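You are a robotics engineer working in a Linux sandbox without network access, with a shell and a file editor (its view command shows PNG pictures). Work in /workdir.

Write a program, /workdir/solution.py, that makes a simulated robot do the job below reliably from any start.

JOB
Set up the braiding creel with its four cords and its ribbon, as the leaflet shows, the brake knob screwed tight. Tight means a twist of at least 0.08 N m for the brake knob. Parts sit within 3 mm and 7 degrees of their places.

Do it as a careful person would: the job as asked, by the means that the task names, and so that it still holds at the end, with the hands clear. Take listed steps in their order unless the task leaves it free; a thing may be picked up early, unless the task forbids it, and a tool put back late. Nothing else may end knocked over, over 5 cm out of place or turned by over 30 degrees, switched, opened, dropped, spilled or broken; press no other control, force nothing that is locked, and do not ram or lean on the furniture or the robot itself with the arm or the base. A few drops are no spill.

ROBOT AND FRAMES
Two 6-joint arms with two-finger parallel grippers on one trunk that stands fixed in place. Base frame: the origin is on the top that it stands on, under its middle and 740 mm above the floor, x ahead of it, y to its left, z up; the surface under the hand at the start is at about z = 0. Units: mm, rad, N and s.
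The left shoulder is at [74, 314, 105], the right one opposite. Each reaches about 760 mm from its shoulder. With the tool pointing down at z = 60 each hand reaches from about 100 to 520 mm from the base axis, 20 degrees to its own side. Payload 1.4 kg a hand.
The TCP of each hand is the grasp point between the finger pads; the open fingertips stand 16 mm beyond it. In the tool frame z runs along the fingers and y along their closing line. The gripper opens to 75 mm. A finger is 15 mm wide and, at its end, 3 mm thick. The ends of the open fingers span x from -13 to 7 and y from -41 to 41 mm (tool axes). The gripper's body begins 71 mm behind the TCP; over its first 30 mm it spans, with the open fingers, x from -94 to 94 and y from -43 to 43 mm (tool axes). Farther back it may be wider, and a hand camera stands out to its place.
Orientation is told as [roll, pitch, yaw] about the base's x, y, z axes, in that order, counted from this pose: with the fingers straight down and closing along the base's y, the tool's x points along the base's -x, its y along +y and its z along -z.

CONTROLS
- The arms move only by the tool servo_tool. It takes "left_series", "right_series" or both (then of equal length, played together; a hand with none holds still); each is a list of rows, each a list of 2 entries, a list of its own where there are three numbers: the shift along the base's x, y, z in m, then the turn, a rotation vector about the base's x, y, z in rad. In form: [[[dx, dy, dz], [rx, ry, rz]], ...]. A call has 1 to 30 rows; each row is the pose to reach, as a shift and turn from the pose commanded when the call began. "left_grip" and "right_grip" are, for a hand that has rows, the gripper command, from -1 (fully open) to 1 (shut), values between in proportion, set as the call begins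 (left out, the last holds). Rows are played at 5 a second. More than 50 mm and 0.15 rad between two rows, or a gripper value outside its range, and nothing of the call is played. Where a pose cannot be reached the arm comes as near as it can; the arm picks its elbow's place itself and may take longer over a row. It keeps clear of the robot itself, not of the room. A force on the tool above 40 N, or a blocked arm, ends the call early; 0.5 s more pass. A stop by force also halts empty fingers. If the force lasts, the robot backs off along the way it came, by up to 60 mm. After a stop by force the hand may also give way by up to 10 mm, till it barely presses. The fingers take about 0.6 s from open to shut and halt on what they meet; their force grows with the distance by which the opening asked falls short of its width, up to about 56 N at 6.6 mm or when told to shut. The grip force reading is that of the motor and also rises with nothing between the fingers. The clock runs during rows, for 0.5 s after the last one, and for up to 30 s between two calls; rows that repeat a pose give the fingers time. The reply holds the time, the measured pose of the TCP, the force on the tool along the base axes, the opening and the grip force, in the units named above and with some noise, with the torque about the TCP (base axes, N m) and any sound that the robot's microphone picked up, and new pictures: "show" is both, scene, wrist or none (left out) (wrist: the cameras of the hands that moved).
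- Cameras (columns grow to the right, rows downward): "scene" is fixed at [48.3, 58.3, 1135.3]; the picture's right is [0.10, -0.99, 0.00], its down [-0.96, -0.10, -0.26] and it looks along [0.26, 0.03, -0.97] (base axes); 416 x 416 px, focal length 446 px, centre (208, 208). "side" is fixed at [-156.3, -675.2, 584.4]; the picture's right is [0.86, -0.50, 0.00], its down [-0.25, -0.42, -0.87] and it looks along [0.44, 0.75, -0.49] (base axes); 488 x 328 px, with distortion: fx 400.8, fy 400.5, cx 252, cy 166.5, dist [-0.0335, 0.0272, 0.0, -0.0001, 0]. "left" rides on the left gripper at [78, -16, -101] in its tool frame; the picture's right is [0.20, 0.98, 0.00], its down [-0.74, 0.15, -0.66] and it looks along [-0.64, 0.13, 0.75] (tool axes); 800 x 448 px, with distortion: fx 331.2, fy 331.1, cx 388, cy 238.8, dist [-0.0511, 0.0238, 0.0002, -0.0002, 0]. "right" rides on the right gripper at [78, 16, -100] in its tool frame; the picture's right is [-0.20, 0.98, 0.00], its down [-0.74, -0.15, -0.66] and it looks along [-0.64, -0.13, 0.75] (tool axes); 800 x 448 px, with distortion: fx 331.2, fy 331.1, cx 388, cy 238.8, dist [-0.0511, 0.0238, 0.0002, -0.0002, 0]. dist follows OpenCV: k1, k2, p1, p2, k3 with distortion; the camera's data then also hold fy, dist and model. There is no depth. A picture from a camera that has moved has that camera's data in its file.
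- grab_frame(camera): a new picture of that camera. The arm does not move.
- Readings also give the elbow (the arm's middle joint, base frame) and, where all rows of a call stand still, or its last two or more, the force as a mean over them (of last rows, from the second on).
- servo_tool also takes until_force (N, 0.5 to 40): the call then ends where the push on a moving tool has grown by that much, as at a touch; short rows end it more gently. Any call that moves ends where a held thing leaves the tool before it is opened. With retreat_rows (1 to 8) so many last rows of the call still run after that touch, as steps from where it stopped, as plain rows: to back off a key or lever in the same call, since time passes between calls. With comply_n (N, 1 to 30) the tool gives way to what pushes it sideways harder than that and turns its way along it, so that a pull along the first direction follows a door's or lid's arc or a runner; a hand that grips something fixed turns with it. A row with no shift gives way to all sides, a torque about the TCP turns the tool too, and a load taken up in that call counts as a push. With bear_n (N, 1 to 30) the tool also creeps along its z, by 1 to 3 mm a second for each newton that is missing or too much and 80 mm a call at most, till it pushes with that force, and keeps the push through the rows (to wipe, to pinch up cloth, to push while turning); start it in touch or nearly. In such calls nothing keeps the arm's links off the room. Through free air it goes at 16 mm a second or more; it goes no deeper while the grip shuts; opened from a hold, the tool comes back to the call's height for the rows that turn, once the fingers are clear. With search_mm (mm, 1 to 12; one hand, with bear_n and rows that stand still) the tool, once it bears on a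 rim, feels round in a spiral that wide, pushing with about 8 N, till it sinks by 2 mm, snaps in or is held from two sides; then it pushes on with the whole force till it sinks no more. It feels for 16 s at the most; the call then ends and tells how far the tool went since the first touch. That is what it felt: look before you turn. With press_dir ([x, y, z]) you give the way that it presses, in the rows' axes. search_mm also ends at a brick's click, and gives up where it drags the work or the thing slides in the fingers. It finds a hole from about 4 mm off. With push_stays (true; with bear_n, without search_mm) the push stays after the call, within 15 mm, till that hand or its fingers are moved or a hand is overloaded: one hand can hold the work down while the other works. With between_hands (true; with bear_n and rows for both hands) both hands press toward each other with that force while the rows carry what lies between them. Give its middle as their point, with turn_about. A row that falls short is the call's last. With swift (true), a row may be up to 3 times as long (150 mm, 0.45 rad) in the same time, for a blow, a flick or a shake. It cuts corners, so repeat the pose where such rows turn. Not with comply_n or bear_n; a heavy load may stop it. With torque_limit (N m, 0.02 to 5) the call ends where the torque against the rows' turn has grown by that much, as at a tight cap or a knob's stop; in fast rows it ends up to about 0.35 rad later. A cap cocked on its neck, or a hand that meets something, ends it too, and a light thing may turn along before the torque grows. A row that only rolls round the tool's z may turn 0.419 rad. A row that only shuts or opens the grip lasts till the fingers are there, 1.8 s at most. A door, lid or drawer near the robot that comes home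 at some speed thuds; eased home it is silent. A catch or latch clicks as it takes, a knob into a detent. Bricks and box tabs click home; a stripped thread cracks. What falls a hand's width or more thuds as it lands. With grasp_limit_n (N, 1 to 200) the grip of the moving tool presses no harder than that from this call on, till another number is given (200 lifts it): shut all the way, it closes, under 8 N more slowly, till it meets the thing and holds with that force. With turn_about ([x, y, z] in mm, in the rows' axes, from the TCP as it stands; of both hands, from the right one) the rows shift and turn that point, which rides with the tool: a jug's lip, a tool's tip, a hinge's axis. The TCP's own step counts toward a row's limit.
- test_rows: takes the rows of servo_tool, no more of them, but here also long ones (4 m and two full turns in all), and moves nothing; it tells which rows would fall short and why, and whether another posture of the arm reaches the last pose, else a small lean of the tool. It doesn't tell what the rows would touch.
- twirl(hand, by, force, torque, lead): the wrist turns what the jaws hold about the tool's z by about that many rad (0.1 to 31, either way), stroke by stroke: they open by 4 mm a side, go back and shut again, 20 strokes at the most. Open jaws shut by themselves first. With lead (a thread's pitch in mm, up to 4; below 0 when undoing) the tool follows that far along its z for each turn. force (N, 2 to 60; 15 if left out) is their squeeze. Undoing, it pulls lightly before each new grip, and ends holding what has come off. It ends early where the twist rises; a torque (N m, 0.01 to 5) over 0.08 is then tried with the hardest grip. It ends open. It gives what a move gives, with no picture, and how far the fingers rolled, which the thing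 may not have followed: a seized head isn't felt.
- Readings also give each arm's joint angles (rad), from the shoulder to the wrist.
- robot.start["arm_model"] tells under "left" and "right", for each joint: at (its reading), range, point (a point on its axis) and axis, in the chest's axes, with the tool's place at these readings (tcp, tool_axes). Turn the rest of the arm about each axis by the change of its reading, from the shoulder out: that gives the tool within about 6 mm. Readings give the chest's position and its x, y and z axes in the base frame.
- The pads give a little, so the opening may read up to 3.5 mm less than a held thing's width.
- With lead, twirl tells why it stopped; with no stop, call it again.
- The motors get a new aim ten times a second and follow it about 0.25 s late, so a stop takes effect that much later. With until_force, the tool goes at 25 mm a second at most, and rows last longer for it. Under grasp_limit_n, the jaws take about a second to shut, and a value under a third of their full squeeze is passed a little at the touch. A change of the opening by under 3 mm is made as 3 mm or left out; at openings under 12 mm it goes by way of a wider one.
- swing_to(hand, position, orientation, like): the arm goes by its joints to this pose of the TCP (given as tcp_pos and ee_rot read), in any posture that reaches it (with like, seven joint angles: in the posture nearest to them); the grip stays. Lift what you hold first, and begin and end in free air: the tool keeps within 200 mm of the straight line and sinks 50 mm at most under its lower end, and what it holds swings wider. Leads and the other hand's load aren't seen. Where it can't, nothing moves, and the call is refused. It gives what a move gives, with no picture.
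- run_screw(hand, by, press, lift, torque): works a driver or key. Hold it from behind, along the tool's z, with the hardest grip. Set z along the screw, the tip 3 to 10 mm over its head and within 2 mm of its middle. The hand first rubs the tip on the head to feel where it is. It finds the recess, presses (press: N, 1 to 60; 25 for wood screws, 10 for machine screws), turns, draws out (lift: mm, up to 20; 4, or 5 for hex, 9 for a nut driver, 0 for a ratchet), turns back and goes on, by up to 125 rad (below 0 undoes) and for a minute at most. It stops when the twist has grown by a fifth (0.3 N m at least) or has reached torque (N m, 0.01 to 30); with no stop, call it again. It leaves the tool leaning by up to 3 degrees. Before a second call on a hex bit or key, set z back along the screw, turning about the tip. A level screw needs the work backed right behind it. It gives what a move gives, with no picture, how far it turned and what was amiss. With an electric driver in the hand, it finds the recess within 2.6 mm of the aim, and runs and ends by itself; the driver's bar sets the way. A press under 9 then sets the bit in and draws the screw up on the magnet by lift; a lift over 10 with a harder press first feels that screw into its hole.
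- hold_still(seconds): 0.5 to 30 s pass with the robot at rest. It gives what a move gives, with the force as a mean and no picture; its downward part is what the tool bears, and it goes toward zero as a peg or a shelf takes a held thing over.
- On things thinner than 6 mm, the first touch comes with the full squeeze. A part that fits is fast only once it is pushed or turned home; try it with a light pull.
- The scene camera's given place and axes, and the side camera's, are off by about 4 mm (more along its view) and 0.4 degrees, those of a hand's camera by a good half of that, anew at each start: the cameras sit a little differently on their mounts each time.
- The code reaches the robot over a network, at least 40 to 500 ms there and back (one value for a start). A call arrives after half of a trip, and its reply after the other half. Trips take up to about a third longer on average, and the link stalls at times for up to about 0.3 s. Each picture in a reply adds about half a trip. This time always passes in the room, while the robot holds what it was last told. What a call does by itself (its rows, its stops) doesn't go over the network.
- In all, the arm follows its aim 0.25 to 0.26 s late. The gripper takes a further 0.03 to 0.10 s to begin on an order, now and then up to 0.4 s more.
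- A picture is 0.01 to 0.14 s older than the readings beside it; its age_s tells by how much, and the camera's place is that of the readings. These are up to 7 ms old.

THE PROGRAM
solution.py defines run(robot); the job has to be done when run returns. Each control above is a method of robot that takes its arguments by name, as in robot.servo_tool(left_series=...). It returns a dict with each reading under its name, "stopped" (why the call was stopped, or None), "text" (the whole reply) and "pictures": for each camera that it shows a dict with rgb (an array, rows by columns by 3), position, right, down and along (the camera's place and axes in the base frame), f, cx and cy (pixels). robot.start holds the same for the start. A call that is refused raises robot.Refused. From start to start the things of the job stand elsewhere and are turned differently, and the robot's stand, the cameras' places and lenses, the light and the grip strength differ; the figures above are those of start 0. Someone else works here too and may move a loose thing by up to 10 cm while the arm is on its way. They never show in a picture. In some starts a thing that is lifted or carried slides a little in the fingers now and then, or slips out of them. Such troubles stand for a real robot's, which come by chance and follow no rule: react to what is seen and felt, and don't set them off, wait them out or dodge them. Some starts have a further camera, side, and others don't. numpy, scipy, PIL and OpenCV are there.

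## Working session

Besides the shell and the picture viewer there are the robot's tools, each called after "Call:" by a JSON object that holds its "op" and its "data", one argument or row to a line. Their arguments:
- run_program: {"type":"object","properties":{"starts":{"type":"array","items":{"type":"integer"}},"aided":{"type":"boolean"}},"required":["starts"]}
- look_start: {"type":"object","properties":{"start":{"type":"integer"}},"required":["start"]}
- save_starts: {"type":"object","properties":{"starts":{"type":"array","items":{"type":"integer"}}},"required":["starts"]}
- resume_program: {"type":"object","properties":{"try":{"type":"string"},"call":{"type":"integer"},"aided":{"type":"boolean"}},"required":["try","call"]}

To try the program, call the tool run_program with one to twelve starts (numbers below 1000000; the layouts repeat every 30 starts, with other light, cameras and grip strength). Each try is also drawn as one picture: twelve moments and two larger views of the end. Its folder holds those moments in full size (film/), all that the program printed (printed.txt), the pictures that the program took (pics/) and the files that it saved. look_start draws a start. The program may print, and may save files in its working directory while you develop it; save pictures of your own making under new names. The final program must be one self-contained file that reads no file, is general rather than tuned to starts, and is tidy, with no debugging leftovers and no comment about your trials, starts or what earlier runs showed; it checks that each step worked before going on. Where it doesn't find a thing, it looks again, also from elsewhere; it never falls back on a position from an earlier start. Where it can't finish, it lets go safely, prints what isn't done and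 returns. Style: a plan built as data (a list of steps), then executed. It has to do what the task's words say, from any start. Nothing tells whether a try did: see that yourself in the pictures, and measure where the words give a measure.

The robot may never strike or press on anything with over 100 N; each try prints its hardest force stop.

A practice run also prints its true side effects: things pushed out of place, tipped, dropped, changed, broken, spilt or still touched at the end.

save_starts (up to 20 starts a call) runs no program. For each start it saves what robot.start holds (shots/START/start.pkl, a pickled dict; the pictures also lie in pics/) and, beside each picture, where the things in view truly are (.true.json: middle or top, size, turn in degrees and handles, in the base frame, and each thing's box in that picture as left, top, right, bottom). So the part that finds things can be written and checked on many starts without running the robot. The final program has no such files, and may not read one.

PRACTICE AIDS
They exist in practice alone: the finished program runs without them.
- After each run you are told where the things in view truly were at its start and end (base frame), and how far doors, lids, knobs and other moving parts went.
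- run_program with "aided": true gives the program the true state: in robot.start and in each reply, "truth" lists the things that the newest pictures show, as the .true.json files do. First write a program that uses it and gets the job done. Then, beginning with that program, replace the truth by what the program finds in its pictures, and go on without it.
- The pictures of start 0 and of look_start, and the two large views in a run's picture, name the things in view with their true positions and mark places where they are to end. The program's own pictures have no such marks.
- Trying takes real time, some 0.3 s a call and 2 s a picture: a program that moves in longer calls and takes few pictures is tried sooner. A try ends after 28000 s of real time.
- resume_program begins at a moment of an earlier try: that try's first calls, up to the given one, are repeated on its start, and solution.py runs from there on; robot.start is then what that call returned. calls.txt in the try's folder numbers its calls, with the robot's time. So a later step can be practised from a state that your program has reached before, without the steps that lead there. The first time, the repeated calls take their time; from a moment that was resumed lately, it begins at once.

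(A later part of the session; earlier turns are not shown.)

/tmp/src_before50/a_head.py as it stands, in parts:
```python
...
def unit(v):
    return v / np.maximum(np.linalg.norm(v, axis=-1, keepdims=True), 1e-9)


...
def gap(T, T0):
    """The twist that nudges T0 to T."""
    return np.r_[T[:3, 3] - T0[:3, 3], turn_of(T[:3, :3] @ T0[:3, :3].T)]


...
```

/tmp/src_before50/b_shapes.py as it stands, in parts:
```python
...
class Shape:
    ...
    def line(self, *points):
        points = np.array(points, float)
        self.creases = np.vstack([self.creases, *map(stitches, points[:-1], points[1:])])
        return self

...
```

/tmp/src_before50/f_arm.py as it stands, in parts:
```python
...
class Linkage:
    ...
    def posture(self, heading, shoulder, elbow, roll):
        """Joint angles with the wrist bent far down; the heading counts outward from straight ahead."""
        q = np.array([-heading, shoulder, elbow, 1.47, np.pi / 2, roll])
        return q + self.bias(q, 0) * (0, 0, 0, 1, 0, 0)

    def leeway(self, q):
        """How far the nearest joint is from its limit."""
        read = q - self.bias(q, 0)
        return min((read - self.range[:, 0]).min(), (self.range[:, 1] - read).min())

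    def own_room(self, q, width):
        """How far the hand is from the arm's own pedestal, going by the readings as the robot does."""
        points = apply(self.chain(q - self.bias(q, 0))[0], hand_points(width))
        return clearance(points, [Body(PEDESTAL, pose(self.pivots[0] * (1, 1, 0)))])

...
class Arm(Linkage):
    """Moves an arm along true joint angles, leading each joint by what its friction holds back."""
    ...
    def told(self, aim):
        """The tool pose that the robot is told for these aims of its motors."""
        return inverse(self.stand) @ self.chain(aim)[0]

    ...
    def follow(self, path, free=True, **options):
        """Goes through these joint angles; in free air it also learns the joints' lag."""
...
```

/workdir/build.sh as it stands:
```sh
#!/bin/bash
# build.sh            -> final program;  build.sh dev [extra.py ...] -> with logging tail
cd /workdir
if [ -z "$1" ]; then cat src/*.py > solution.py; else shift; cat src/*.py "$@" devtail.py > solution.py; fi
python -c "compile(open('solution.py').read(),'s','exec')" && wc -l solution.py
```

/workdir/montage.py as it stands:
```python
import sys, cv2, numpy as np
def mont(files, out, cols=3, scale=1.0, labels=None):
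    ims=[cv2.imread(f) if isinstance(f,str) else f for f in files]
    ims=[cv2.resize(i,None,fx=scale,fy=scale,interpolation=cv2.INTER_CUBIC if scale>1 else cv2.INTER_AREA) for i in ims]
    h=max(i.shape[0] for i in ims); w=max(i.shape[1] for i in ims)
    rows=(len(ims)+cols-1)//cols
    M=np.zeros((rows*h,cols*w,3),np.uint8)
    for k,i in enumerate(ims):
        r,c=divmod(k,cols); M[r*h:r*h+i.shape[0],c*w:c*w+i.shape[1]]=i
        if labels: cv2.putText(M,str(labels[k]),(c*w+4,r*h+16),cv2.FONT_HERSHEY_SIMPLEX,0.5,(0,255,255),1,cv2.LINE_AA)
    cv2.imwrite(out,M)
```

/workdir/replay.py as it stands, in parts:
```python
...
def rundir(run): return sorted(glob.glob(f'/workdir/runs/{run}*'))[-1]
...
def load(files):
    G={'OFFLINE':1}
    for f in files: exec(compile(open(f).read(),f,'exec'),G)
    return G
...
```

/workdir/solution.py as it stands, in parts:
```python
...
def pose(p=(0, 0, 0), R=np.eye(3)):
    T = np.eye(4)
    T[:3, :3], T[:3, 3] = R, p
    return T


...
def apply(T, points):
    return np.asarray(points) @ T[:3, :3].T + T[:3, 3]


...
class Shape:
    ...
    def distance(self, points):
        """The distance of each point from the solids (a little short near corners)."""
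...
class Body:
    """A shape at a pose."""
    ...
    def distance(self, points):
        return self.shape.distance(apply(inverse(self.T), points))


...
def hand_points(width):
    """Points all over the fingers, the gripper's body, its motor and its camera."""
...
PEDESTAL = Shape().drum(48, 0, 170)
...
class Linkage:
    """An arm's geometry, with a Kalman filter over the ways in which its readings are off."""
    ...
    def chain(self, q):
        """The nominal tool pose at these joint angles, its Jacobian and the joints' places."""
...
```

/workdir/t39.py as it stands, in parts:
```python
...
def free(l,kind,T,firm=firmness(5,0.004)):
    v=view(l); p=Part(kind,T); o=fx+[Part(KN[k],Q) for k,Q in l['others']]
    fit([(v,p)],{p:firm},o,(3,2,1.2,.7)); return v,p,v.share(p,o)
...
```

```bash
cd /workdir; ls runs/051_start434; python - <<'E'
import pickle,re,collections
W=pickle.load(open('runs/051_start434/walls.pkl','rb'))
print(len(W))
c=collections.Counter(re.sub(r'[\d.]+','N',w[2])[:160] for w in W)
for k,v in c.most_common(12): print(v,k)
print([w[2] for w in W if 'body' in w[2]][0][:900])
E
```

```text
calls.txt
dev.txt
film
film.png
log.pkl
pics
printed.txt
solution.py
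walls.pkl
500
478 every row is in reach
4 left hand would fall short: row N, N (row N: the arm would meet the robot's body; short by N mm and N rad; no clear posture reaches the last pose from here; it 
3 left hand would fall short: row N, N, N (row N: the arm would meet the robot's body; short by N mm and N rad; no clear posture reaches the last pose from here; 
3 left hand would fall short: row N, N, N, N, N (row N: the arm would meet the robot's body; short by N mm and N rad; no clear posture reaches the last pose from 
2 left hand would fall short: row N, N, N, N, N, N, N, N, N, N, N, N, N, N, N, N, N, N, N, N, N, N, N, N, N, N, N (row N: joint N at its end (N is at the shoulder
2 left hand would fall short: row N (row N: the arm would meet the robot's body; short by N mm and N rad; no clear posture reaches the last pose from here; it doe
1 left hand would fall short: row N, N, N, N, N, N, N, N, N, N, N, N, N, N, N, N, N, N, N, N (row N: the arm would meet the robot's body; short by N mm and N rad;
1 left hand would fall short: row N, N, N, N, N, N, N, N, N, N, N, N, N, N, N, N, N, N, N, N, N, N, N, N, N, N, N (row N: the arm would meet the robot's body; sho
1 left hand would fall short: row N, N, N, N, N, N, N, N, N, N, N, N, N, N, N, N, N, N, N (row N: the arm would meet the robot's body; short by N mm and N rad; an
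1 left hand would fall short: row N, N, N, N, N, N (row N: the arm would meet the robot's body; short by N mm and N rad; no clear posture reaches the last pose fr
1 left hand would fall short: row N, N, N, N, N, N, N, N, N, N, N, N, N, N, N, N, N, N, N, N, N (row N: the arm would meet the robot's body; short by N mm and N r
1 left hand would fall short: row N, N, N, N (row N: the arm would meet the robot's body; short by N mm and N rad; no clear posture reaches the last pose from her
left hand would fall short: row 28, 29 (row 28: the arm would meet the robot's body; short by 3.0 mm and 0.0 rad; no clear posture reaches the last pose from here; it does with the tool turned by [-0.244, 0.0, -0.087] rad about the base axes)
```

```bash
cd /workdir; cat > t74.py <<'E'
import sys,re
from replay import *
G=load(['solution.py']); globals().update({k:v for k,v in G.items() if k[0]!='_' and k not in('load','play','P')})
d=rundir(sys.argv[1]); L=pickle.load(open(d+'/log.pkl','rb')); W=pickle.load(open(d+'/walls.pkl','rb'))
A=Linkage(L[0][2],'left',np.eye(4))
def own(q,w):
    pts=apply(A.chain(q)[0],hand_points(w)); dd=Body(PEDESTAL,pose(A.pivots[0]*(1,1,0))).distance(pts); j=dd.argmin()
    return dd[j],hand_points(w)[j],pts[j,2]
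if __name__=='__main__':
    ok=[own(qs[-1],w) for w,qs,r in W if 'every' in r]
    print('free ends',np.histogram([o[0] for o in ok],[-30,-10,-5,0,5,10,20,30,50,100]))
    for w,qs,r in W:
        if 'body' in r:
            i=int(re.search(r'row (\d+)',r).group(1))-1; o=own(qs[i],w); print(w,i,len(qs),qs[i].round(2),'own %.0f'%o[0],o[1].round(),'z %.0f'%o[2],re.search(r'short by [\d.]+',r).group(0))
    import collections
    print(collections.Counter((tuple(o[1].round()),int(o[2]//40)*40) for o in ok if o[0]<-8).most_common(30))
E
python t74.py 051
```

```text
free ends (array([ 13,   4,   9,  12,  12,  27,  40,  86, 259]), array([-30, -10,  -5,   0,   5,  10,  20,  30,  50, 100]))
60 27 29 [-0.42 -0.4   2.47  0.82  1.33 -0.41] own 2 [ 102.  -36. -125.] z 130 short by 3.0
60 8 28 [ 1.78 -0.24  2.35  0.74  2.41  0.16] own 42 [ 102.   36. -125.] z 155 short by 3.0
60 2 29 [ 1.77  0.16  2.34  0.58  2.44 -0.11] own 70 [ 102.  -36. -125.] z 80 short by 25.0
60 20 23 [ 0.45 -0.97  2.82  0.44  1.79 -0.19] own -6 [ 102.  -36. -125.] z 54 short by 5.0
60 21 23 [ 0.19 -1.    2.69  0.59  1.64  0.22] own -10 [ 102.   36. -125.] z 90 short by 6.0
60 28 29 [ 0.55 -0.52  2.54  0.76  1.34  0.08] own -9 [ 102.   18. -125.] z 121 short by 5.0
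60 10 29 [ 1.49  0.28  1.89  1.25  1.77 -0.55] own 116 [102. -36. -88.] z 173 short by 5.0
60 21 26 [ 0.38 -0.65  2.47  0.79  2.12 -0.08] own -3 [ 102.  -18. -125.] z 140 short by 3.0
60 26 29 [-0.48 -0.28  2.58  0.68  0.89 -0.54] own 1 [ 102.  -36. -125.] z 85 short by 5.0
60 22 28 [-0.09 -0.29  2.56  0.67  0.81 -0.39] own 2 [ 102.  -36. -125.] z 99 short by 5.0
60 24 29 [-1.1   0.23  2.15  1.42  1.45 -0.09] own 43 [102.   0. -88.] z 194 short by 4.0
60 28 29 [ 0.99 -0.44  2.46  0.83  1.59  0.06] own 0 [ 102.   18. -125.] z 139 short by 5.0
60 27 29 [ 0.44 -0.34  2.43  0.94  2.29  0.38] own -7 [ 102.   36. -125.] z 150 short by 5.0
20 2 29 [ 1.62  0.1   2.12  0.89  1.96 -0.6 ] own 105 [ 102.  -36. -125.] z 170 short by 10.0
20 23 26 [ 0.91 -0.75  2.75  0.51  1.42 -0.39] own -8 [ 102.  -36. -125.] z 68 short by 6.0
20 21 25 [-0.94 -0.8   2.63  0.62  1.55  0.15] own -5 [ 102.   36. -125.] z 99 short by 5.0
20 17 29 [ 1.64  0.39  2.01  1.32  2.07 -0.66] own 131 [102. -36. -88.] z 188 short by 4.0
20 24 29 [0.72 0.32 2.31 1.39 1.64 1.62] own 26 [-9. 12. 15.] z 17 short by 6.0
20 27 29 [ 0.43 -0.01  2.55  0.73  0.69 -0.15] own -0 [ 102.   18. -125.] z 89 short by 3.0
20 21 29 [-0.88 -0.42  2.52  0.72  0.99 -0.39] own 5 [ 102.  -36. -125.] z 113 short by 5.0
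[(((np.float64(102.0), np.float64(36.0), np.float64(-125.0)), 120), 5), (((np.float64(102.0), np.float64(36.0), np.float64(-125.0)), 80), 4), (((np.float64(-10.0), np.float64(-32.0), np.float64(-210.0)), 120), 2), (((np.float64(102.0), np.float64(-36.0), np.float64(-125.0)), 120), 2), (((np.float64(102.0), np.float64(36.0), np.float64(-125.0)), 160), 1), (((np.float64(-10.0), np.float64(32.0), np.float64(-170.0)), 120), 1), (((np.float64(102.0), np.float64(0.0), np.float64(-125.0)), 120), 1)]
```

```bash
cd /workdir; cat > xt2.py <<'E'

def main(robot):
    rng=np.random.default_rng(1); out=[]
    A=Arm(robot,'left',np.eye(4))
    A.follow([A.q-0.3*np.eye(6)[1]],free=False)
    for width in (60,20):
        A.follow(list(np.linspace(A.q,A.posture(0,-0.3,1.7,0),12)[1:]),width=width)
        T0=A.told(A.aim); n=0
        while n<(330 if width==60 else 170):
            q=np.array([rng.uniform(-1,0.8),rng.uniform(-0.6,0.5),0,rng.uniform(0.7,1.52),np.pi/2+rng.normal()*0.4,np.clip(rng.normal()*0.9,-2,2)])
            qs=[q+np.eye(6)[2]*e for e in np.arange(1.95,2.9,0.012)]
            qs=[q for q in qs if A.chain(q)[0][2,3]>12 and A.leeway(q)>0.02]
            if not qs: continue
            own=np.array([A.own_room(q,width) for q in qs]); 
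            if own.min()<-12: qs=qs[:np.argmax(own<-12)+1]
            qs=qs[::-1][::max(1,int(np.ceil(len(qs)/27)))][::-1]
            if len(qs)<8 or A.chain(qs[-1])[0][2,3]>200: continue
            n+=1
            qs=list(np.linspace(A.aim,qs[0],4)[1:-1])+qs
            rows=[[(t[:3]/1000).tolist(),t[3:].tolist()] for t in (gap(A.told(q),T0) for q in qs)]
            try: r=robot.r.test_rows(left_series=rows)['text']
            except robot.Refused as e: r='REFUSED '+str(e)
            out.append((width,np.array(qs),r))
    pickle.dump(out,open('walls.pkl','wb'))
E
./build.sh dev xc.py xt2.py
```

```text
1984 solution.py
```

Call:
{"op": "run_program", "data": {
  "starts": [434],
  "aided": true
}}

```text
start 434: the program ran to its end; ended at 51 s after 503 calls; force stops 0; side effects: none; picture: runs/052_start434/film.png
truly, at the start (base frame, mm): creel base middle [290.0, 160.0, 61.0], turned 0.0 degrees; creel spindle middle [459.0, 463.0, 42.0], turned -23.0 degrees; cord bobbin middle [343.0, 463.0, 34.0], turned 163.0 degrees; creel spindle middle [249.0, 267.0, 19.0], turned -77.0 degrees; cord bobbin middle [153.0, 388.0, 34.0], turned -126.0 degrees; creel spindle middle [469.0, 413.0, 42.0], turned 90.0 degrees; cord bobbin middle [229.0, 399.0, 34.0], turned 92.0 degrees; creel spindle middle [352.0, 43.0, 51.0], turned -43.0 degrees; cord bobbin middle [245.0, 300.0, 34.0], turned -90.0 degrees; ribbon bobbin middle [195.0, -240.0, 18.0], turned -169.0 degrees; brake disc middle [338.0, -283.0, 15.0], turned 109.0 degrees; guide comb middle [360.0, -175.0, 36.0], turned -90.0 degrees; brake knob middle [317.0, -210.0, 20.0], turned 159.0 degrees; napkin middle [225.0, 663.0, 19.0], its own corners [[230.0, 776.0, 1.0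], [267.0, 684.0, 1.0], [185.0, 569.0, 1.0], [140.0, 722.0, 1.0]], 33% lying open; leaflet middle [577.0, 59.0, 133.0], turned -90.0 degrees; blue work board middle [290.0, 100.0, 13.0], turned -90.0 degrees
truly, at the end (base frame, mm): creel base middle [290.0, 160.0, 61.0], turned 0.0 degrees; creel spindle middle [459.0, 463.0, 42.0], turned -23.0 degrees; cord bobbin middle [343.0, 463.0, 34.0], turned 163.0 degrees; creel spindle middle [249.0, 267.0, 19.0], turned -77.0 degrees; cord bobbin middle [153.0, 388.0, 34.0], turned -126.0 degrees; creel spindle middle [469.0, 413.0, 42.0], turned 90.0 degrees; cord bobbin middle [229.0, 399.0, 34.0], turned 92.0 degrees; creel spindle middle [352.0, 43.0, 51.0], turned -43.0 degrees; cord bobbin middle [245.0, 300.0, 34.0], turned -90.0 degrees; ribbon bobbin middle [195.0, -240.0, 18.0], turned -169.0 degrees; brake disc middle [338.0, -283.0, 15.0], turned 109.0 degrees; guide comb middle [360.0, -175.0, 36.0], turned -90.0 degrees; brake knob middle [317.0, -210.0, 20.0], turned 159.0 degrees; blue work board middle [290.0, 100.0, 13.0], turned -90.0 degrees; leaflet middle [577.0, 59.0, 133.0], turned -90.0 degrees; napkin middle [225.0, 663.0, 19.0], its own corners [[230.0, 776.0, 1.0], [267.0, 684.0, 1.0], [185.0, 569.0, 1.0], [140.0, 722.0, 1.0]], 33% lying open
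```

```bash
cd /workdir; cat > t75.py <<'E'
import sys,re
sys.argv=['','052']
from t74 import *
def seg(q,w):
    T,_,piv=A.chain(q); pts=apply(T,hand_points(w)); a,b=piv[1],piv[2]; u=unit(b-a)
    # put the axis into the arm's plane
    s=np.clip((pts-a)@u,0,np.linalg.norm(b-a)); dd=np.linalg.norm(pts-a-np.outer(s,u),axis=1); j=dd.argmin(); return dd[j],s[j],hand_points(w)[j]
hit=[];free=[]
for w,qs,r in W:
    m=re.search(r'row (\d+): the arm would meet.*?short by ([\d.]+)',r)
    if m:
        i=int(m.group(1))-1
        if i>2: hit.append((w,qs[i],float(m.group(2)))); free.append((w,qs[i-1]))
    elif 'every' in r: free.append((w,qs[-1]))
print(len(hit),len(free))
rows=[]
for w,q,sh in hit:
    o=own(q,w); s=seg(q,w); rows.append((o[0],s[0],s[1],*s[2],*q,sh))
rows=np.array(rows); np.set_printoptions(linewidth=200,suppress=True,precision=2)
far=rows[rows[:,0]>10]; print(len(far)); print(far[np.argsort(far[:,2])][::max(1,len(far)//40)])
print('near',np.percentile(rows[rows[:,0]<=10][:,0],[0,10,50,90,100]))
fs=np.array([seg(q,w)[:2] for w,q in free]); print('free seg',np.percentile(fs[:,0],[0,1,5,20,50]))
for q,w in (([-0.415,-0.368,2.344,1.393,1.361,0.644],60),([-0.279,-0.482,2.332,1.358,1.435,0.728],60),([-0.511,-0.264,2.334,1.403,1.295,0.586],60),([-1.1,0.23,2.15,1.42,1.45,-0.09],60),([0.72,0.32,2.31,1.39,1.64,1.62],20)): print(seg(np.array(q),w))
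pickle.dump((hit,free),open('/tmp/hf.pkl','wb'))
E
python t75.py
```

```text
323 500
92
[[  13.3    45.8     0.    -94.    -50.    -90.      0.35   -0.29    2.59    1.1     1.97   -2.      9.  ]
 [  21.85   53.14    0.      7.    -50.    -90.     -0.39   -0.45    2.62    1.02    1.93   -0.82    3.  ]
 [  11.81   46.33    0.    -83.     54.5   -57.     -0.61   -0.25    2.56    1.14    1.38    1.79    8.  ]
 [  19.23   50.89    0.      7.     54.5   -57.     -0.34   -0.58    2.59    1.06    1.81    1.17    4.  ]
 [  38.22   89.43    0.    -65.    -54.5   -57.     -0.76    0.29    2.45    1.2     2.26   -1.15   11.  ]
 [  19.28   53.95    0.     70.    -36.    -88.      0.59   -0.23    2.53    1.08    1.14   -1.03   10.  ]
 [  13.55   45.85    0.    -94.    -50.    -60.     -0.82   -0.04    2.5     1.35    2.25   -1.7     4.  ]
 [  32.15   71.1     0.      7.    -54.5   -57.     -0.75    0.01    2.39    1.17    1.59   -0.99    4.  ]
 [  11.32   46.03    0.      7.     50.    -90.     -0.03   -0.12    2.57    1.36    2.44    2.      3.  ]
 [  13.07   48.44    0.    -94.     50.    -90.      0.49   -0.49    2.63    1.05    1.45    1.89    9.  ]
 [  46.6    76.29    0.    -47.6   -48.75  -39.     -0.77   -0.04    2.33    1.33    1.56   -1.67    3.  ]
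 [  10.74   43.15    0.      7.    -54.5   -57.      0.18    0.14    2.49    1.25    2.     -0.51    8.  ]
 [  56.41  101.55    0.    -94.    -50.    -90.     -0.87    0.12    2.61    0.82    2.63   -1.71    5.  ]
 [  10.94   45.79    0.    -16.33  -36.94   -9.     -0.4    -0.08    2.33    1.51    1.8    -0.76    3.  ]
 [  13.02   42.41    0.    102.    -18.   -125.     -0.3    -0.26    2.49    0.73    2.01    0.04    6.  ]
 [  14.49   52.78    0.      7.    -50.    -90.     -0.5    -0.55    2.78    0.9     1.97   -0.98   16.  ]
 [  11.08   55.29    0.      7.     50.    -60.     -0.13    0.49    2.48    1.21    1.29    0.79    5.  ]
 [  29.5    81.09    0.      7.     14.72    3.     -0.87    0.29    2.21    1.46    1.87    1.11   10.  ]
 [  18.66   55.47    0.     70.    -36.    -88.     -0.84   -0.02    2.47    1.32    0.84   -1.47    3.  ]
 [  10.63   44.94    0.57  -94.    -50.    -90.     -0.32    0.36    2.61    1.33    2.57   -1.45   12.  ]
 [  17.56   47.13    0.99  -83.    -54.5   -57.      0.69   -0.24    2.43    1.34    1.88   -1.7     5.  ]
 [  13.48   48.42    3.84    7.     50.    -60.      0.72   -0.33    2.5     1.27    1.15    0.64   12.  ]
 [  13.91   44.9     4.49  -94.    -50.    -60.     -0.97   -0.27    2.44    1.32    1.88   -2.      8.  ]
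 [  11.56   52.09    6.16  -10.    -32.   -170.     -0.64   -0.56    2.9     0.71    2.29   -1.11   13.  ]
 [  24.35   55.88   11.03   70.    -36.    -88.      0.33    0.17    2.38    1.33    1.     -1.17    9.  ]
 [  39.62   75.01   15.97    7.     50.    -60.      0.78    0.04    2.32    1.34    1.63    1.15    9.  ]
 [  10.68   45.97   19.04   86.    -36.    -88.      0.58   -0.03    2.38    1.2     1.14   -0.82    8.  ]
 [  42.37   71.99   25.26    7.    -52.7   -51.     -0.43    0.22    2.3     1.39    1.95   -0.64    8.  ]
 [  46.54   83.19   28.41    7.    -54.5   -57.     -0.36    0.44    2.26    1.37    1.98   -0.6     4.  ]
 [  11.99   42.77   29.81    7.    -50.9   -45.     -0.59    0.22    2.37    1.49    1.92   -0.55    8.  ]
 [  32.97   50.59   38.44    7.     50.    -60.      0.47    0.44    2.36    1.49    1.15    0.4     4.  ]
 [  14.09   22.57   49.15  102.     36.    -88.      0.64    0.47    2.31    1.28    0.87   -0.16    7.  ]
 [  10.59   27.03   59.83  102.    -18.    -88.     -0.49    0.45    2.31    1.24    1.28   -0.24    4.  ]
 [  10.34   20.23   67.81  102.    -18.    -88.     -0.71    0.3     2.31    1.34    1.     -0.43   11.  ]
 [  15.49   17.15   72.1   102.    -36.    -88.      0.55    0.4     2.32    1.3     1.84   -0.13    4.  ]
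 [  10.97   34.1    89.29  102.    -36.   -125.     -0.5     0.01    2.5     1.16    2.28   -0.28    5.  ]
 [  13.39   18.85   93.07  102.    -36.    -88.     -0.35   -0.28    2.35    1.4     1.51   -0.39    7.  ]
 [  18.26   42.47   93.85  102.    -36.   -125.     -0.27    0.27    2.41    1.2     1.93   -0.37    3.  ]
 [  13.49   18.76  102.35  102.    -36.    -88.      0.77   -0.18    2.3     1.43    1.75   -0.23    4.  ]
 [  23.85   25.9   103.6   102.      0.    -88.     -0.55   -0.52    2.23    1.49    1.18   -0.27    3.  ]
 [  27.55   24.99  110.21  102.    -18.    -88.     -0.88   -0.1     2.24    1.47    1.4    -0.16    4.  ]
 [  19.43   46.66  111.34  102.     36.   -125.      0.67   -0.06    2.33    1.28    1.1     0.32    6.  ]
 [  12.75   20.05  113.09  102.      0.    -88.      0.67   -0.05    2.26    1.49    1.7     0.06    5.  ]
 [  12.56   20.63  114.89  102.     36.    -88.     -0.42    0.02    2.24    1.5     1.4     0.11    3.  ]
 [  43.47   52.7   118.16  102.     36.   -125.      0.72    0.28    2.45    1.25    0.76    0.38    8.  ]
 [  17.06   28.94  126.6   102.    -36.   -125.      0.12   -0.27    2.41    1.39    2.08   -0.23    8.  ]]
near [-45.1  -19.54  -1.47   7.67   9.94]
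free seg [ 3.02  6.65 16.26 29.29 47.79]
(np.float64(49.898222273415975), np.float64(0.0), array([  7.  ,  43.75, -27.  ]))
(np.float64(55.31143730376003), np.float64(0.0), array([  7.  ,  43.75, -27.  ]))
(np.float64(53.95200675736959), np.float64(11.54239906717989), array([  7.  ,  48.75, -39.  ]))
(np.float64(42.131325798574665), np.float64(101.11880478975019), array([102.,   0., -88.]))
(np.float64(83.77615654580855), np.float64(16.908315688761757), array([-43.5,  50. , -60. ]))
```

```bash
cd /workdir; cat > t76.py <<'E'
import sys,re
sys.argv=['','052']
from t74 import *
hit,free=pickle.load(open('/tmp/hf.pkl','rb'))
im=np.full((700,1000,3),255,np.uint8)
def pt(q): return int((q[2]-2.0)*1000),int((1.6-q[3])*700)
for w,q in free: cv2.circle(im,pt(q),2,(0,170,0),-1)
for w,q,s in hit: cv2.circle(im,pt(q),4,(0,0,255) if own(q,w)[0]>10 else (255,120,0),1)
for e in np.arange(2,3,.1): cv2.putText(im,'%.1f'%e,(int((e-2)*1000),690),0,.4,(0,0,0))
for e in np.arange(.7,1.6,.1): cv2.putText(im,'%.1f'%e,(0,int((1.6-e)*700)),0,.4,(0,0,0))
for c in (3.5,3.6,3.7): cv2.line(im,pt([0,0,c-1.6,1.6]),pt([0,0,c-.6,.6]),(180,180,180))
cv2.imwrite('v/a.png',im)
E
python t76.py
```

```text
(no output)
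```

View /workdir/v/a.png

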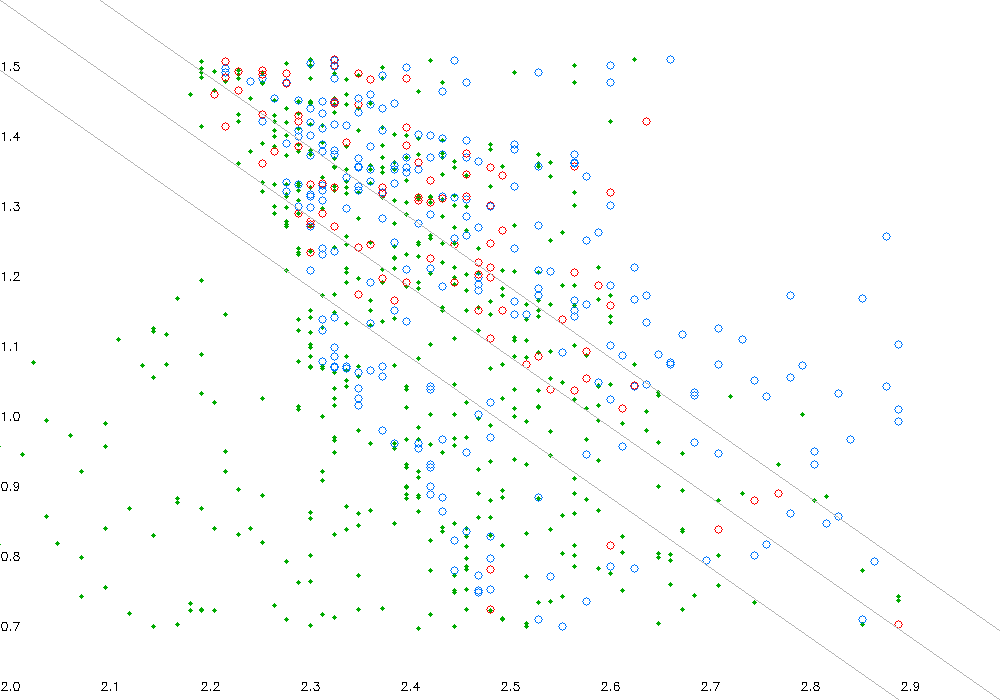

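```bash
cd /workdir; cat > t77.py <<'E'
import sys,re
sys.argv=['','052']
from t74 import *
from scipy.optimize import least_squares
hit,free=pickle.load(open('/tmp/hf.pkl','rb'))
# boundary poses: step back by "short by"
B=[]
for w,q,s in hit:
    q=q.copy(); T,J,_=A.chain(q); q[2]-=s/np.linalg.norm(J[:3,2]); B.append((w,q))
def prep(Q):
    C=[A.chain(q) for w,q in Q]; return np.array([c[0] for c in C]),np.array([c[2] for c in C]),np.array([w for w,q in Q])
def segd(P,a,b):
    u=b-a; s=np.clip(((P-a)*u).sum(-1)/(u*u).sum(-1),0,1); return np.linalg.norm(P-a-s[...,None]*u,axis=-1)
def parts(p,D):
    T,piv,w=D
    def W(l): return (T[:,None,:3,:3]@np.asarray(l,float)[None,:,:,None])[...,0]+T[:,None,:3,3]
    t=np.linspace(0,1,12)[:,None]
    g=W(p[0:3]*(1-t)+p[3:6]*t); c=W(p[7:10]*(1-t)+p[10:13]*t)
    a=piv[:,None,0]*(1,1,0); out=[]
    for P_,r in ((g,p[6]),(c,p[13])):
        out.append(segd(P_,a,a+p[14]*Z).min(1)-r-48)
        out.append(segd(P_,piv[:,None,1]+p[16]*unit(piv[:,None,2]-piv[:,None,1]),piv[:,None,2]).min(1)-r-p[15])
    return np.array(out).T
D=prep(B); F=prep(free)
best=None; rng=np.random.default_rng(0)
for k in range(25):
    p0=np.array([-30,0,-20,-40,0,-180,55, 80,-20,-105,80,20,-105,22, 100,35,0])+rng.normal(size=17)*12*(k>0)
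    r=least_squares(lambda p:np.r_[parts(p,D).min(1),np.minimum(parts(p,F).min(1)+8,0),(p-p0)*0.02],p0,loss='soft_l1',f_scale=3)
    if best is None or r.cost<best.cost: best=r
p=best.x; print(p.round(),best.cost); d=parts(p,D); print(np.bincount(d.argmin(1)),np.percentile(d.min(1),[0,2,10,50,90,98,100]).round(1))
for j in np.argsort(-d.min(1))[:14]: print(d[j].round(),B[j][0],B[j][1].round(2),D[0][j,:3,3].round())
Q=[(60,np.array(q)) for q in ([-0.415,-0.368,2.344,1.393,1.361,0.644],[-0.279,-0.482,2.332,1.358,1.435,0.728],[-0.511,-0.264,2.334,1.403,1.295,0.586],[-1.1,0.23,2.15,1.42,1.45,-0.09])]
print(parts(p,prep(Q)).round())
E
python t77.py
```

```text
[ -25.   -2.  -68.  -55.   -2.  -95.   60.   62.  -18. -104.   80.  -17. -131.   16.   83.   52.   15.] 6029.204579798597
[ 16 161   0 146] [-28.2 -19.   -9.    0.6  14.5  33.   47.5]
[ 61.  47. 176. 135.] 60 [-0.87  0.12  2.59  0.82  2.63 -1.71] [ 41. 536.  58.]
[ 47.  60. 101.  57.] 20 [0.79 0.48 2.53 0.82 0.81 0.61] [ 30. 141.  -9.]
[ 57.  40. 146.  97.] 60 [-0.76  0.29  2.42  1.2   2.26 -1.15] [ 51. 480.  46.]
[ 56.  36. 111.  43.] 60 [-0.36  0.44  2.25  1.37  1.98 -0.6 ] [123. 418.  46.]
[ 53.  35. 117.  62.] 60 [0.72 0.1  2.47 1.12 0.88 0.6 ] [ 55. 138.  54.]
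[ 60.  34. 106.  38.] 60 [ 0.67 -0.06  2.31  1.28  1.1   0.32] [ 93. 162.  76.]
[ 59.  34. 114.  83.] 20 [-0.87  0.29  2.18  1.46  1.87  1.11] [121. 388.  46.]
[38. 32. 90. 64.] 60 [-0.47  0.25  2.4   1.13  1.68 -1.04] [120. 394.  -2.]
[ 52.  32. 118.  41.] 60 [0.72 0.28 2.43 1.25 0.76 0.38] [ 44. 139.  70.]
[49. 31. 47. 37.] 60 [0.62 0.19 2.38 1.25 2.32 1.08] [188. 313.  32.]
[ 40.  30. 158. 133.] 20 [0.67 0.25 2.47 1.16 1.11 1.37] [ 67. 152.  16.]
[ 47.  30. 104.  91.] 60 [ 0.71  0.06  2.38  1.26  1.08 -1.86] [125. 190.  10.]
[ 52.  38. 118.  29.] 60 [-0.85  0.42  2.53  1.21  2.81 -0.63] [ 18. 503.  93.]
[45. 28. 79. 42.] 60 [-0.72 -0.11  2.51  1.04  2.09 -0.77] [ 72. 454.  43.]
[[ 35.   5. 109.  58.]
 [ 42.  11. 109.  65.]
 [ 38.   8. 114.  57.]
 [ 66.  38.  98.  11.]]
```

```bash
cd /workdir; python - <<'E'
import cv2,numpy as np,glob
a=cv2.imread('start0/pics/000_side.png'); b=cv2.imread('start0/pics/000_scene.png')
a=cv2.resize(a,None,fx=2,fy=2,interpolation=cv2.INTER_CUBIC); b=cv2.resize(b,(656,656),interpolation=cv2.INTER_CUBIC)
cv2.imwrite('v/a.png',np.hstack([a,b]))
E
```

```text
(no output)
```

View /workdir/v/a.png

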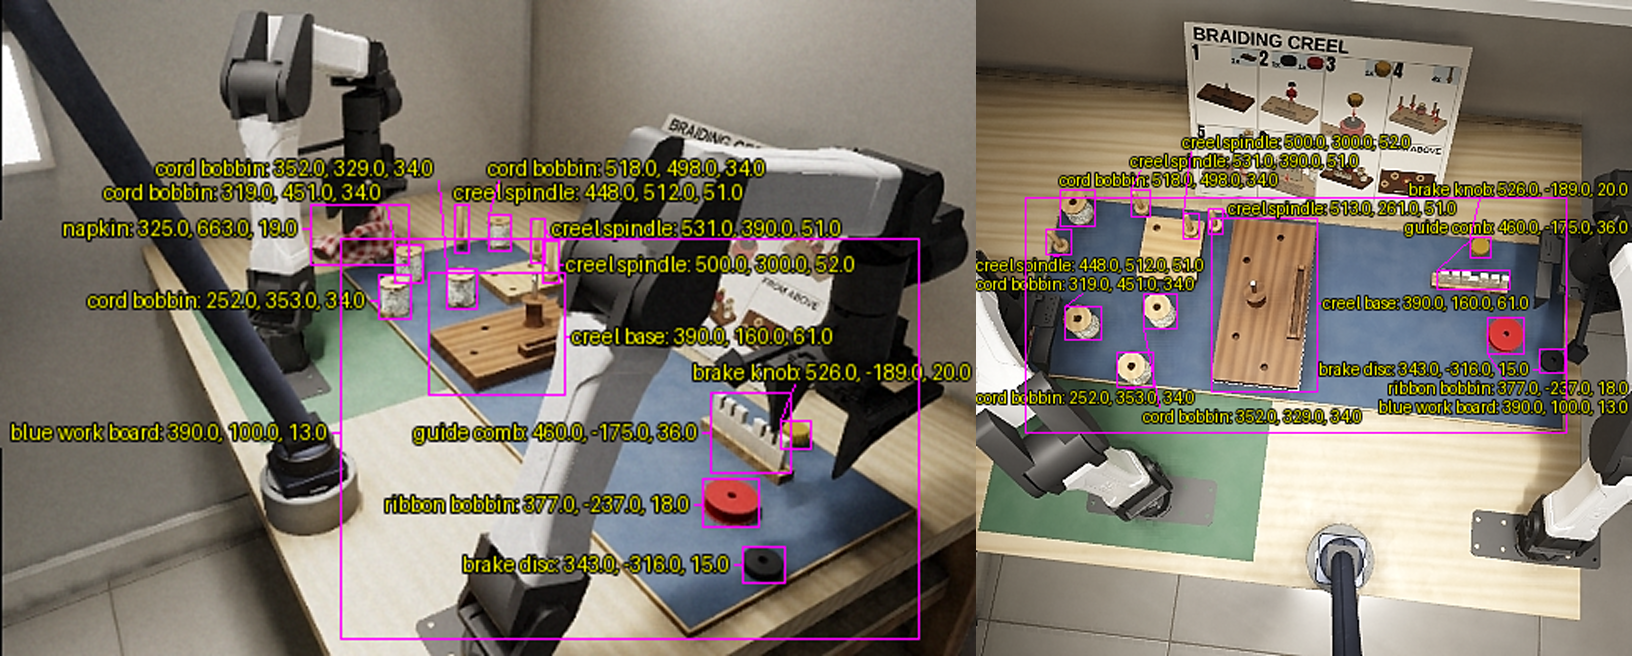

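```bash
cd /workdir; cat > t78.py <<'E'
import sys,re
sys.argv=['','052']
from t74 import *
hit,free=pickle.load(open('/tmp/hf.pkl','rb'))
np.set_printoptions(linewidth=200,suppress=True,precision=2)
B=[]
for w,q,s in hit:
    q=q.copy(); T,J,_=A.chain(q); q[2]-=s/np.linalg.norm(J[:3,2]); 
    if A.chain(q)[0][0,3]>135: B.append((w,q))
print(len(B))
def seg(q,w):
    T,_,piv=A.chain(q); pts=apply(T,hand_points(w)); a,b=piv[1],piv[2]; u=unit(b-a)
    s=np.clip((pts-a)@u,0,np.linalg.norm(b-a)); dd=np.linalg.norm(pts-a-np.outer(s,u),axis=1); j=dd.argmin(); return dd[j],s[j],hand_points(w)[j]
R=np.array([(own(q,w)[0],seg(q,w)[0],q[2]+q[3],w,*q,*A.chain(q)[0][:3,3]) for w,q in B])
print(np.percentile(R[:,0],[0,10,50,75,90,95,100]))
print(R[np.argsort(-R[:,0])][:28])
E
python t78.py
```

```text
176
[-22.69  -6.52   7.43  13.09  18.56  21.22  31.39]
[[ 31.39  60.5    3.72  60.     0.17  -0.15   2.41   1.31   1.38   1.14 141.17 213.98  54.97]
 [ 26.57  58.88   3.52  60.     0.7    0.11   2.34   1.18   1.32  -0.73 135.4  218.5   18.34]
 [ 25.19  58.26   3.58  60.     0.59  -0.23   2.5    1.08   1.14  -1.03 136.23 207.7   19.67]
 [ 25.03  27.56   3.7   60.    -0.55  -0.52   2.22   1.49   1.18  -0.27 161.54 300.81 132.81]
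 [ 24.67  28.69   3.58  60.    -0.62   0.49   2.29   1.3    1.09  -0.29 163.57 293.93  28.29]
 [ 23.78  51.27   3.76  60.    -0.2    0.04   2.39   1.37   1.44   2.   178.34 261.46  26.27]
 [ 21.71  52.51   3.64  60.    -0.34  -0.58   2.58   1.06   1.81   1.17 180.65 342.08  34.09]
 [ 21.56  51.56   3.75  60.     0.3   -0.53   2.56   1.19   2.03  -1.41 196.72 375.53  74.  ]
 [ 21.35  21.19   3.73  60.     0.03  -0.43   2.25   1.48   1.44   0.05 140.22 273.47 113.73]
 [ 21.17  51.02   3.76  60.     0.69  -0.24   2.42   1.34   1.88  -1.7  209.86 295.98  65.57]
 [ 20.86  57.15   3.78  20.    -0.84  -0.02   2.46   1.32   0.84  -1.47 174.77 311.12  38.34]
 [ 20.79  49.37   3.81  60.     0.03   0.07   2.39   1.42   1.72  -1.55 144.09 364.97  44.52]
 [ 20.02  31.94   3.77  20.     0.12  -0.27   2.38   1.39   2.08  -0.23 145.23 379.91  99.86]
 [ 19.89  48.97   3.8   60.    -0.4   -0.25   2.45   1.35   1.32  -2.   161.2  339.72  33.54]
 [ 19.58  51.91   3.66  60.     0.35  -0.29   2.56   1.1    1.97  -2.   227.13 347.45  35.96]
 [ 18.96  53.3    3.66  60.     0.49  -0.49   2.61   1.05   1.45   1.89 157.82 178.52  26.78]
 [ 18.65  48.15   3.67  60.     0.28  -0.38   2.46   1.22   1.33  -0.96 158.42 267.07  46.59]
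 [ 18.63  46.92   3.71  60.     0.75  -0.29   2.4    1.31   1.83   1.19 135.85 232.98  52.38]
 [ 18.5   13.43   3.76  20.     0.02  -0.52   2.3    1.45   1.44   0.21 135.28 266.4  108.52]
 [ 18.1   49.54   3.72  60.     0.07   0.03   2.21   1.51   1.52   0.7  151.55 255.85  87.9 ]
 [ 17.79  19.5    3.6   20.     0.55   0.4    2.31   1.3    1.84  -0.13 149.39 302.79  32.65]
 [ 17.71  45.34   3.91  20.    -0.92   0.1    2.43   1.48   1.35   1.25 153.81 295.22  65.84]
 [ 17.7   50.47   3.69  60.    -0.61  -0.25   2.54   1.14   1.38   1.79 201.42 308.91  21.85]
 [ 17.62  27.07   3.61  60.    -0.71   0.3    2.27   1.34   1.    -0.43 181.58 305.55  49.67]
 [ 17.36  48.28   3.72  60.    -0.32  -0.14   2.48   1.25   1.16   0.6  160.8  239.26  59.57]
 [ 17.31  20.45   3.71  60.     0.77  -0.18   2.28   1.43   1.75  -0.23 148.44 269.03  89.45]
 [ 17.21  48.89   3.69  60.    -0.15  -0.5    2.53   1.16   1.79  -0.93 150.27 385.79  54.21]
 [ 16.9   20.72   3.72  20.    -0.35  -0.28   2.32   1.4    1.51  -0.39 135.47 334.99  82.5 ]]
```

```bash
cd /workdir; cat > t79.py <<'E'
import sys,re
sys.argv=['','052']
from t74 import *
from scipy.optimize import least_squares
np.set_printoptions(linewidth=200,suppress=True,precision=1)
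B=[];F=[]
for run in ('051','052'):
  for w,qs,r in pickle.load(open(rundir(run)+'/walls.pkl','rb')):
    m=re.search(r'row (\d+): the arm would meet.*?short by ([\d.]+)',r)
    if m and int(m.group(1))>3:
        i=int(m.group(1))-1; s=float(m.group(2)); d=np.linalg.norm(A.chain(qs[i])[0][:3,3]-A.chain(qs[i-1])[0][:3,3])
        q=qs[i]+(qs[i-1]-qs[i])*min(s/d,2.5)
        if A.chain(q)[0][0,3]>135 and q[0]<1.35: B.append((w,q))
    elif 'every' in r and A.chain(qs[-1])[0][0,3]>135: F.append((w,qs[-1]))
def dists(q,w):
    T,_,piv=A.chain(q); pts=apply(T,hand_points(w)); a,b=piv[1],piv[2]
    C=np.vstack([piv[0]*(1,1,0)+np.outer((10,40,70),Z),np.linspace(a,b,10)[:7]])
    return np.linalg.norm(pts[:,None]-C,axis=2).min(0)
D=np.array([dists(q,w) for w,q in B]); E=np.array([dists(q,w) for w,q in F]); print(D.shape,E.shape)
r0=np.array([50,50,50,55,45,35,30,28,28,28.])
r=least_squares(lambda r:np.r_[(D-r).min(1),np.minimum((E-r).min(1)+3,0),0.15*(r-r0)],r0,loss='soft_l1',f_scale=4).x
pc=[0,5,25,50,75,90,95,100]
print(r,np.percentile((D-r).min(1),pc),np.bincount((D-r).argmin(1)))
print('old',np.percentile([own(q,w)[0] for w,q in B],pc))
for r in ([56,56,56,54,44,34,30,28,28,28],[58,58,58,52,40,30,25,25,25,25]):
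    r=np.array(r); print(r,np.percentile((D-r).min(1),pc),np.percentile((E-r).min(1),pc))
    for q in ([-0.415,-0.368,2.344,1.393,1.361,0.644],[-0.279,-0.482,2.332,1.358,1.435,0.728],[-0.511,-0.264,2.334,1.403,1.295,0.586],[-1.1,0.23,2.15,1.42,1.45,-0.09],[0,-0.8,2.05,1.47,1.57,0],[0,-0.8,2.1,1.47,1.57,0],[0.4,-0.8,2.05,1.47,1.57,-1]): print((dists(np.array(q),60)-r).min().round(),end=' ')
    print()
E
python t79.py
```

```text
(188, 10) (601, 10)
[45.9 46.7 51.1 41.9 36.3 19.3 11.4 26.5 28.  28. ] [-33.4  -9.9  -3.    2.    6.3   8.6  10.7  22.6] [  5   3  12 110  33   7   2  16]
old [-21.1  -8.3  -0.6   6.9  13.   18.2  21.1  31.4]
[56 56 56 54 44 34 30 28 28 28] [-45.5 -22.2 -13.7  -7.9  -4.9  -2.3  -0.6  11.9] [-36.6 -18.3  15.1  42.1  61.9  80.   88.5 175.7]
-4.0 1.0 0.0 14.0 25.0 18.0 50.0 
[58 58 58 52 40 30 25 25 25 25] [-43.5 -20.  -12.4  -6.2  -2.7  -0.    1.6  13.9] [-34.6 -15.5  17.1  45.6  64.4  81.9  90.5 177.7]
-2.0 3.0 2.0 19.0 28.0 21.0 52.0 
```

```bash
cd /workdir; cat t56.py; echo ------; cat t64.py
```

```text
# plans for all layouts from the saved truth; prints how much of each part the hand camera sees
from t35 import *
def layout(n):
    w=Worker(R(n),[]); B=w.bench; T={}
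    for f in glob.glob(f'shots/{n}/pics/*.true.json'):
        for t in json.load(open(f))['things']: T[t['name'],tuple(t['centre'])]=t
    cb=[t for t in T.values() if t['name']=='creel base'][0]; S=inverse(pose([*cb['centre'][:2],0],turn(np.radians(cb['yaw'])*Z)))
    for t in T.values():
        if t['name'] in TK:
            k=TK[t['name']]; c=apply(S,t['centre']); p=Part(k,S@pose(t['centre'],turn(np.radians(t['yaw'])*Z))@pose(-HT[k.name]/2*Z))
            if t['tilt']>5:
                opts=[pose(c,turn(az*Z)@turn(np.radians(t['tilt'])*Y))@pose(-p.shape.middle) for az in np.radians(np.arange(0,360,15))]
                p.T=max(opts,key=lambda T:min(clearance(apply(T,k.shape.creases[:,:3]),B.fixtures),1)); p.flat=False
            B.parts.append(p)
        if t['name']=='leaflet': B.leaflet.T=pose((t['centre'][0]-cb['centre'][0]-96,t['centre'][1]-cb['centre'][1],0),turn(np.radians(t['yaw']+90)*Z))
    return w,B
def seen(w,c):
    B=w.bench; v=View(w.robot.start['pictures'][c.arm.side]); out=[]; T0=c.part.T; c.part.T=c.source
    for h in (HOVER,4):
        tool=c.source@inverse(c.grasp); v.T=pose(h*way_up(tool))@tool@c.arm.mount; v.riders=[(hand_shape(round(c.opening)),inverse(c.arm.mount))]
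        out.append((len(v.outline(c.part,B.bodies)[0]),len(v.outline(c.part,B.fixtures[:0])[0]),sum(len(v.outline(b,B.bodies)[0]) for b in B.fixtures)))
    c.part.T=T0; return out
if __name__=='__main__':
  for n in range(int(sys.argv[1]),int(sys.argv[2])):
    w,B=layout(n); s='%d:'%n; t=time.time(); tot=0; k=0
    try:
      for name,seats in PLAN:
        for _ in range(12):
            empty=B.empty(seats)
            if not empty or not B.loose(seats[0].kind): break
            c=plan_next(B,w.arms,empty); o=seen(w,c); k+=1
            if min(a/b for a,b,_ in o)<.7 or min(x[2] for x in o)<130 or c.cost>6 or len(sys.argv)>3: s+=' | '+showc(c)+' %s %s'%(c.source[:2,3].round().astype(int),' '.join('%d/%d m%d'%x for x in o))
            c.part.T,c.part.seat=c.goal,c.seat
    except Trouble as e: s+=' !!! '+str(e)
    print(s,'carries',k,'%.0fs'%(time.time()-t),flush=True)
------
# random fallen parts in the saved layouts: plans all carries and checks each way
from t63 import *
def ways(w,B,c):
    arm=c.arm; tool=c.source@inverse(c.grasp); arm.held=None; c.part.T=c.source; out=[]
    def leg(q0,q1,width):
        put(arm,q0,width)
        try: path=plan_way(B,arm,q1,round(width))
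        except Trouble: return 'NOWAY'
        pts=hand_points(round(width))
        if arm.held: pts=np.vstack([pts,apply(arm.grasp,c.part.shape.creases[::6,:3])])
        r=np.array([(*B.room(apply(arm.tool_at(q),pts),arm.held),arm.own_room(q,round(width))) for q in path]).min(axis=0)
        return 'tight%s'%r.round() if r[0]<0 or r[1]<1.5 or r[2]<3 else ''
    park=arm.posture(*PARKED); S=lambda T:arm.solve(T,margin=.02)
    op=approach(B,c.part,tool,c.width,HOVER)[0]
    qs=[S(pose(HOVER*way_up(tool))@tool),S(pose(24*way_up(tool))@tool),S(raised(c.goal,(c.seat.entry+14-c.goal[2,3]) if c.seat else 20)@inverse(c.grasp))]
    g=c.goal@inverse(c.grasp); qs.append(S(pose(HOVER*way_up(g))@g))
    if any(q is None for q in qs): return ['UNREACH%s'%[q is None for q in qs]]
    out.append(leg(park,qs[0],op)); arm.held,arm.grasp=c.part,c.grasp
    out.append(leg(qs[1],qs[2],c.width)); arm.held=None
    c.part.T,c.part.seat=(c.goal,c.seat)
    if not c.seat: c.part.T=resting_poses(c.part)[0] if c.part.kind is not KNOB else pose((*c.goal[:2,3],9)) if c.goal[2,2]>.8 else resting_poses(c.part)[0]
    out.append(leg(qs[3],park,c.opening))
    return out
def case(seed):
    rng=np.random.default_rng(seed); n=int(rng.integers(30)); w,B=layout(n)
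    step=int(rng.choice([0,1,2,3,3,3,3,3,4,4,4])); seats=PLAN[step][1]; kind=seats[0].kind
    for _,ss in PLAN[:step]:
        B.parts=[p for p in B.parts if p.kind is not ss[0].kind]
        for x in ss: p=Part(x.kind,x.T); p.seat=x; B.parts.append(p)
    B.parts=[p for p in B.parts if p.kind is not kind]
    for x in seats[:-1]: p=Part(x.kind,x.T); p.seat=x; B.parts.append(p)
    for _ in range(500):
        xy=np.array([rng.uniform(-200,200),rng.uniform(-30,400) if step>2 else rng.uniform(-430,80)]); az=rng.uniform(0,6.3)
        T=lying(kind,xy,az) if kind is SPINDLE or (kind in (BOBBIN,KNOB) and rng.random()<.6) else pose((*xy,ground(xy[None])[0]))
        pts=apply(T,kind.shape.creases[:,:3]); g=ground(pts[:,:2])
        if clearance(pts,B.bodies)>-0.6 and pts[:,2].min()>-1 and g.min()==g.max() and min(np.linalg.norm(xy-a.pivots[0,:2]) for a in w.arms)>90: break
    B.parts.append(Part(kind,T)); return w,B,seats,'%d L%d %s %s az%d z%.0f'%(seed,n,kind.name[-7:],B.parts[-1].middle.round().astype(int),np.degrees(az),T[2,2])
if __name__=='__main__':
  for seed in (range(int(sys.argv[1]),int(sys.argv[2])) if ',' not in sys.argv[1] else eval(sys.argv[1])):
    w,B,seats,s=case(seed); t=time.time()
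    try:
        for k in range(6):
            if not B.empty(seats): break
            c=plan_next(B,w.arms,B.empty(seats)); s+=' | '+showc(c); o=ways(w,B,c)
            if any(o): s+=' ##'+str(o)
        else: s+=' ## LOOP'
    except Trouble as e: s+=' ## '+str(e)
    print(s,'%.0fs'%(time.time()-t),flush=True)
```

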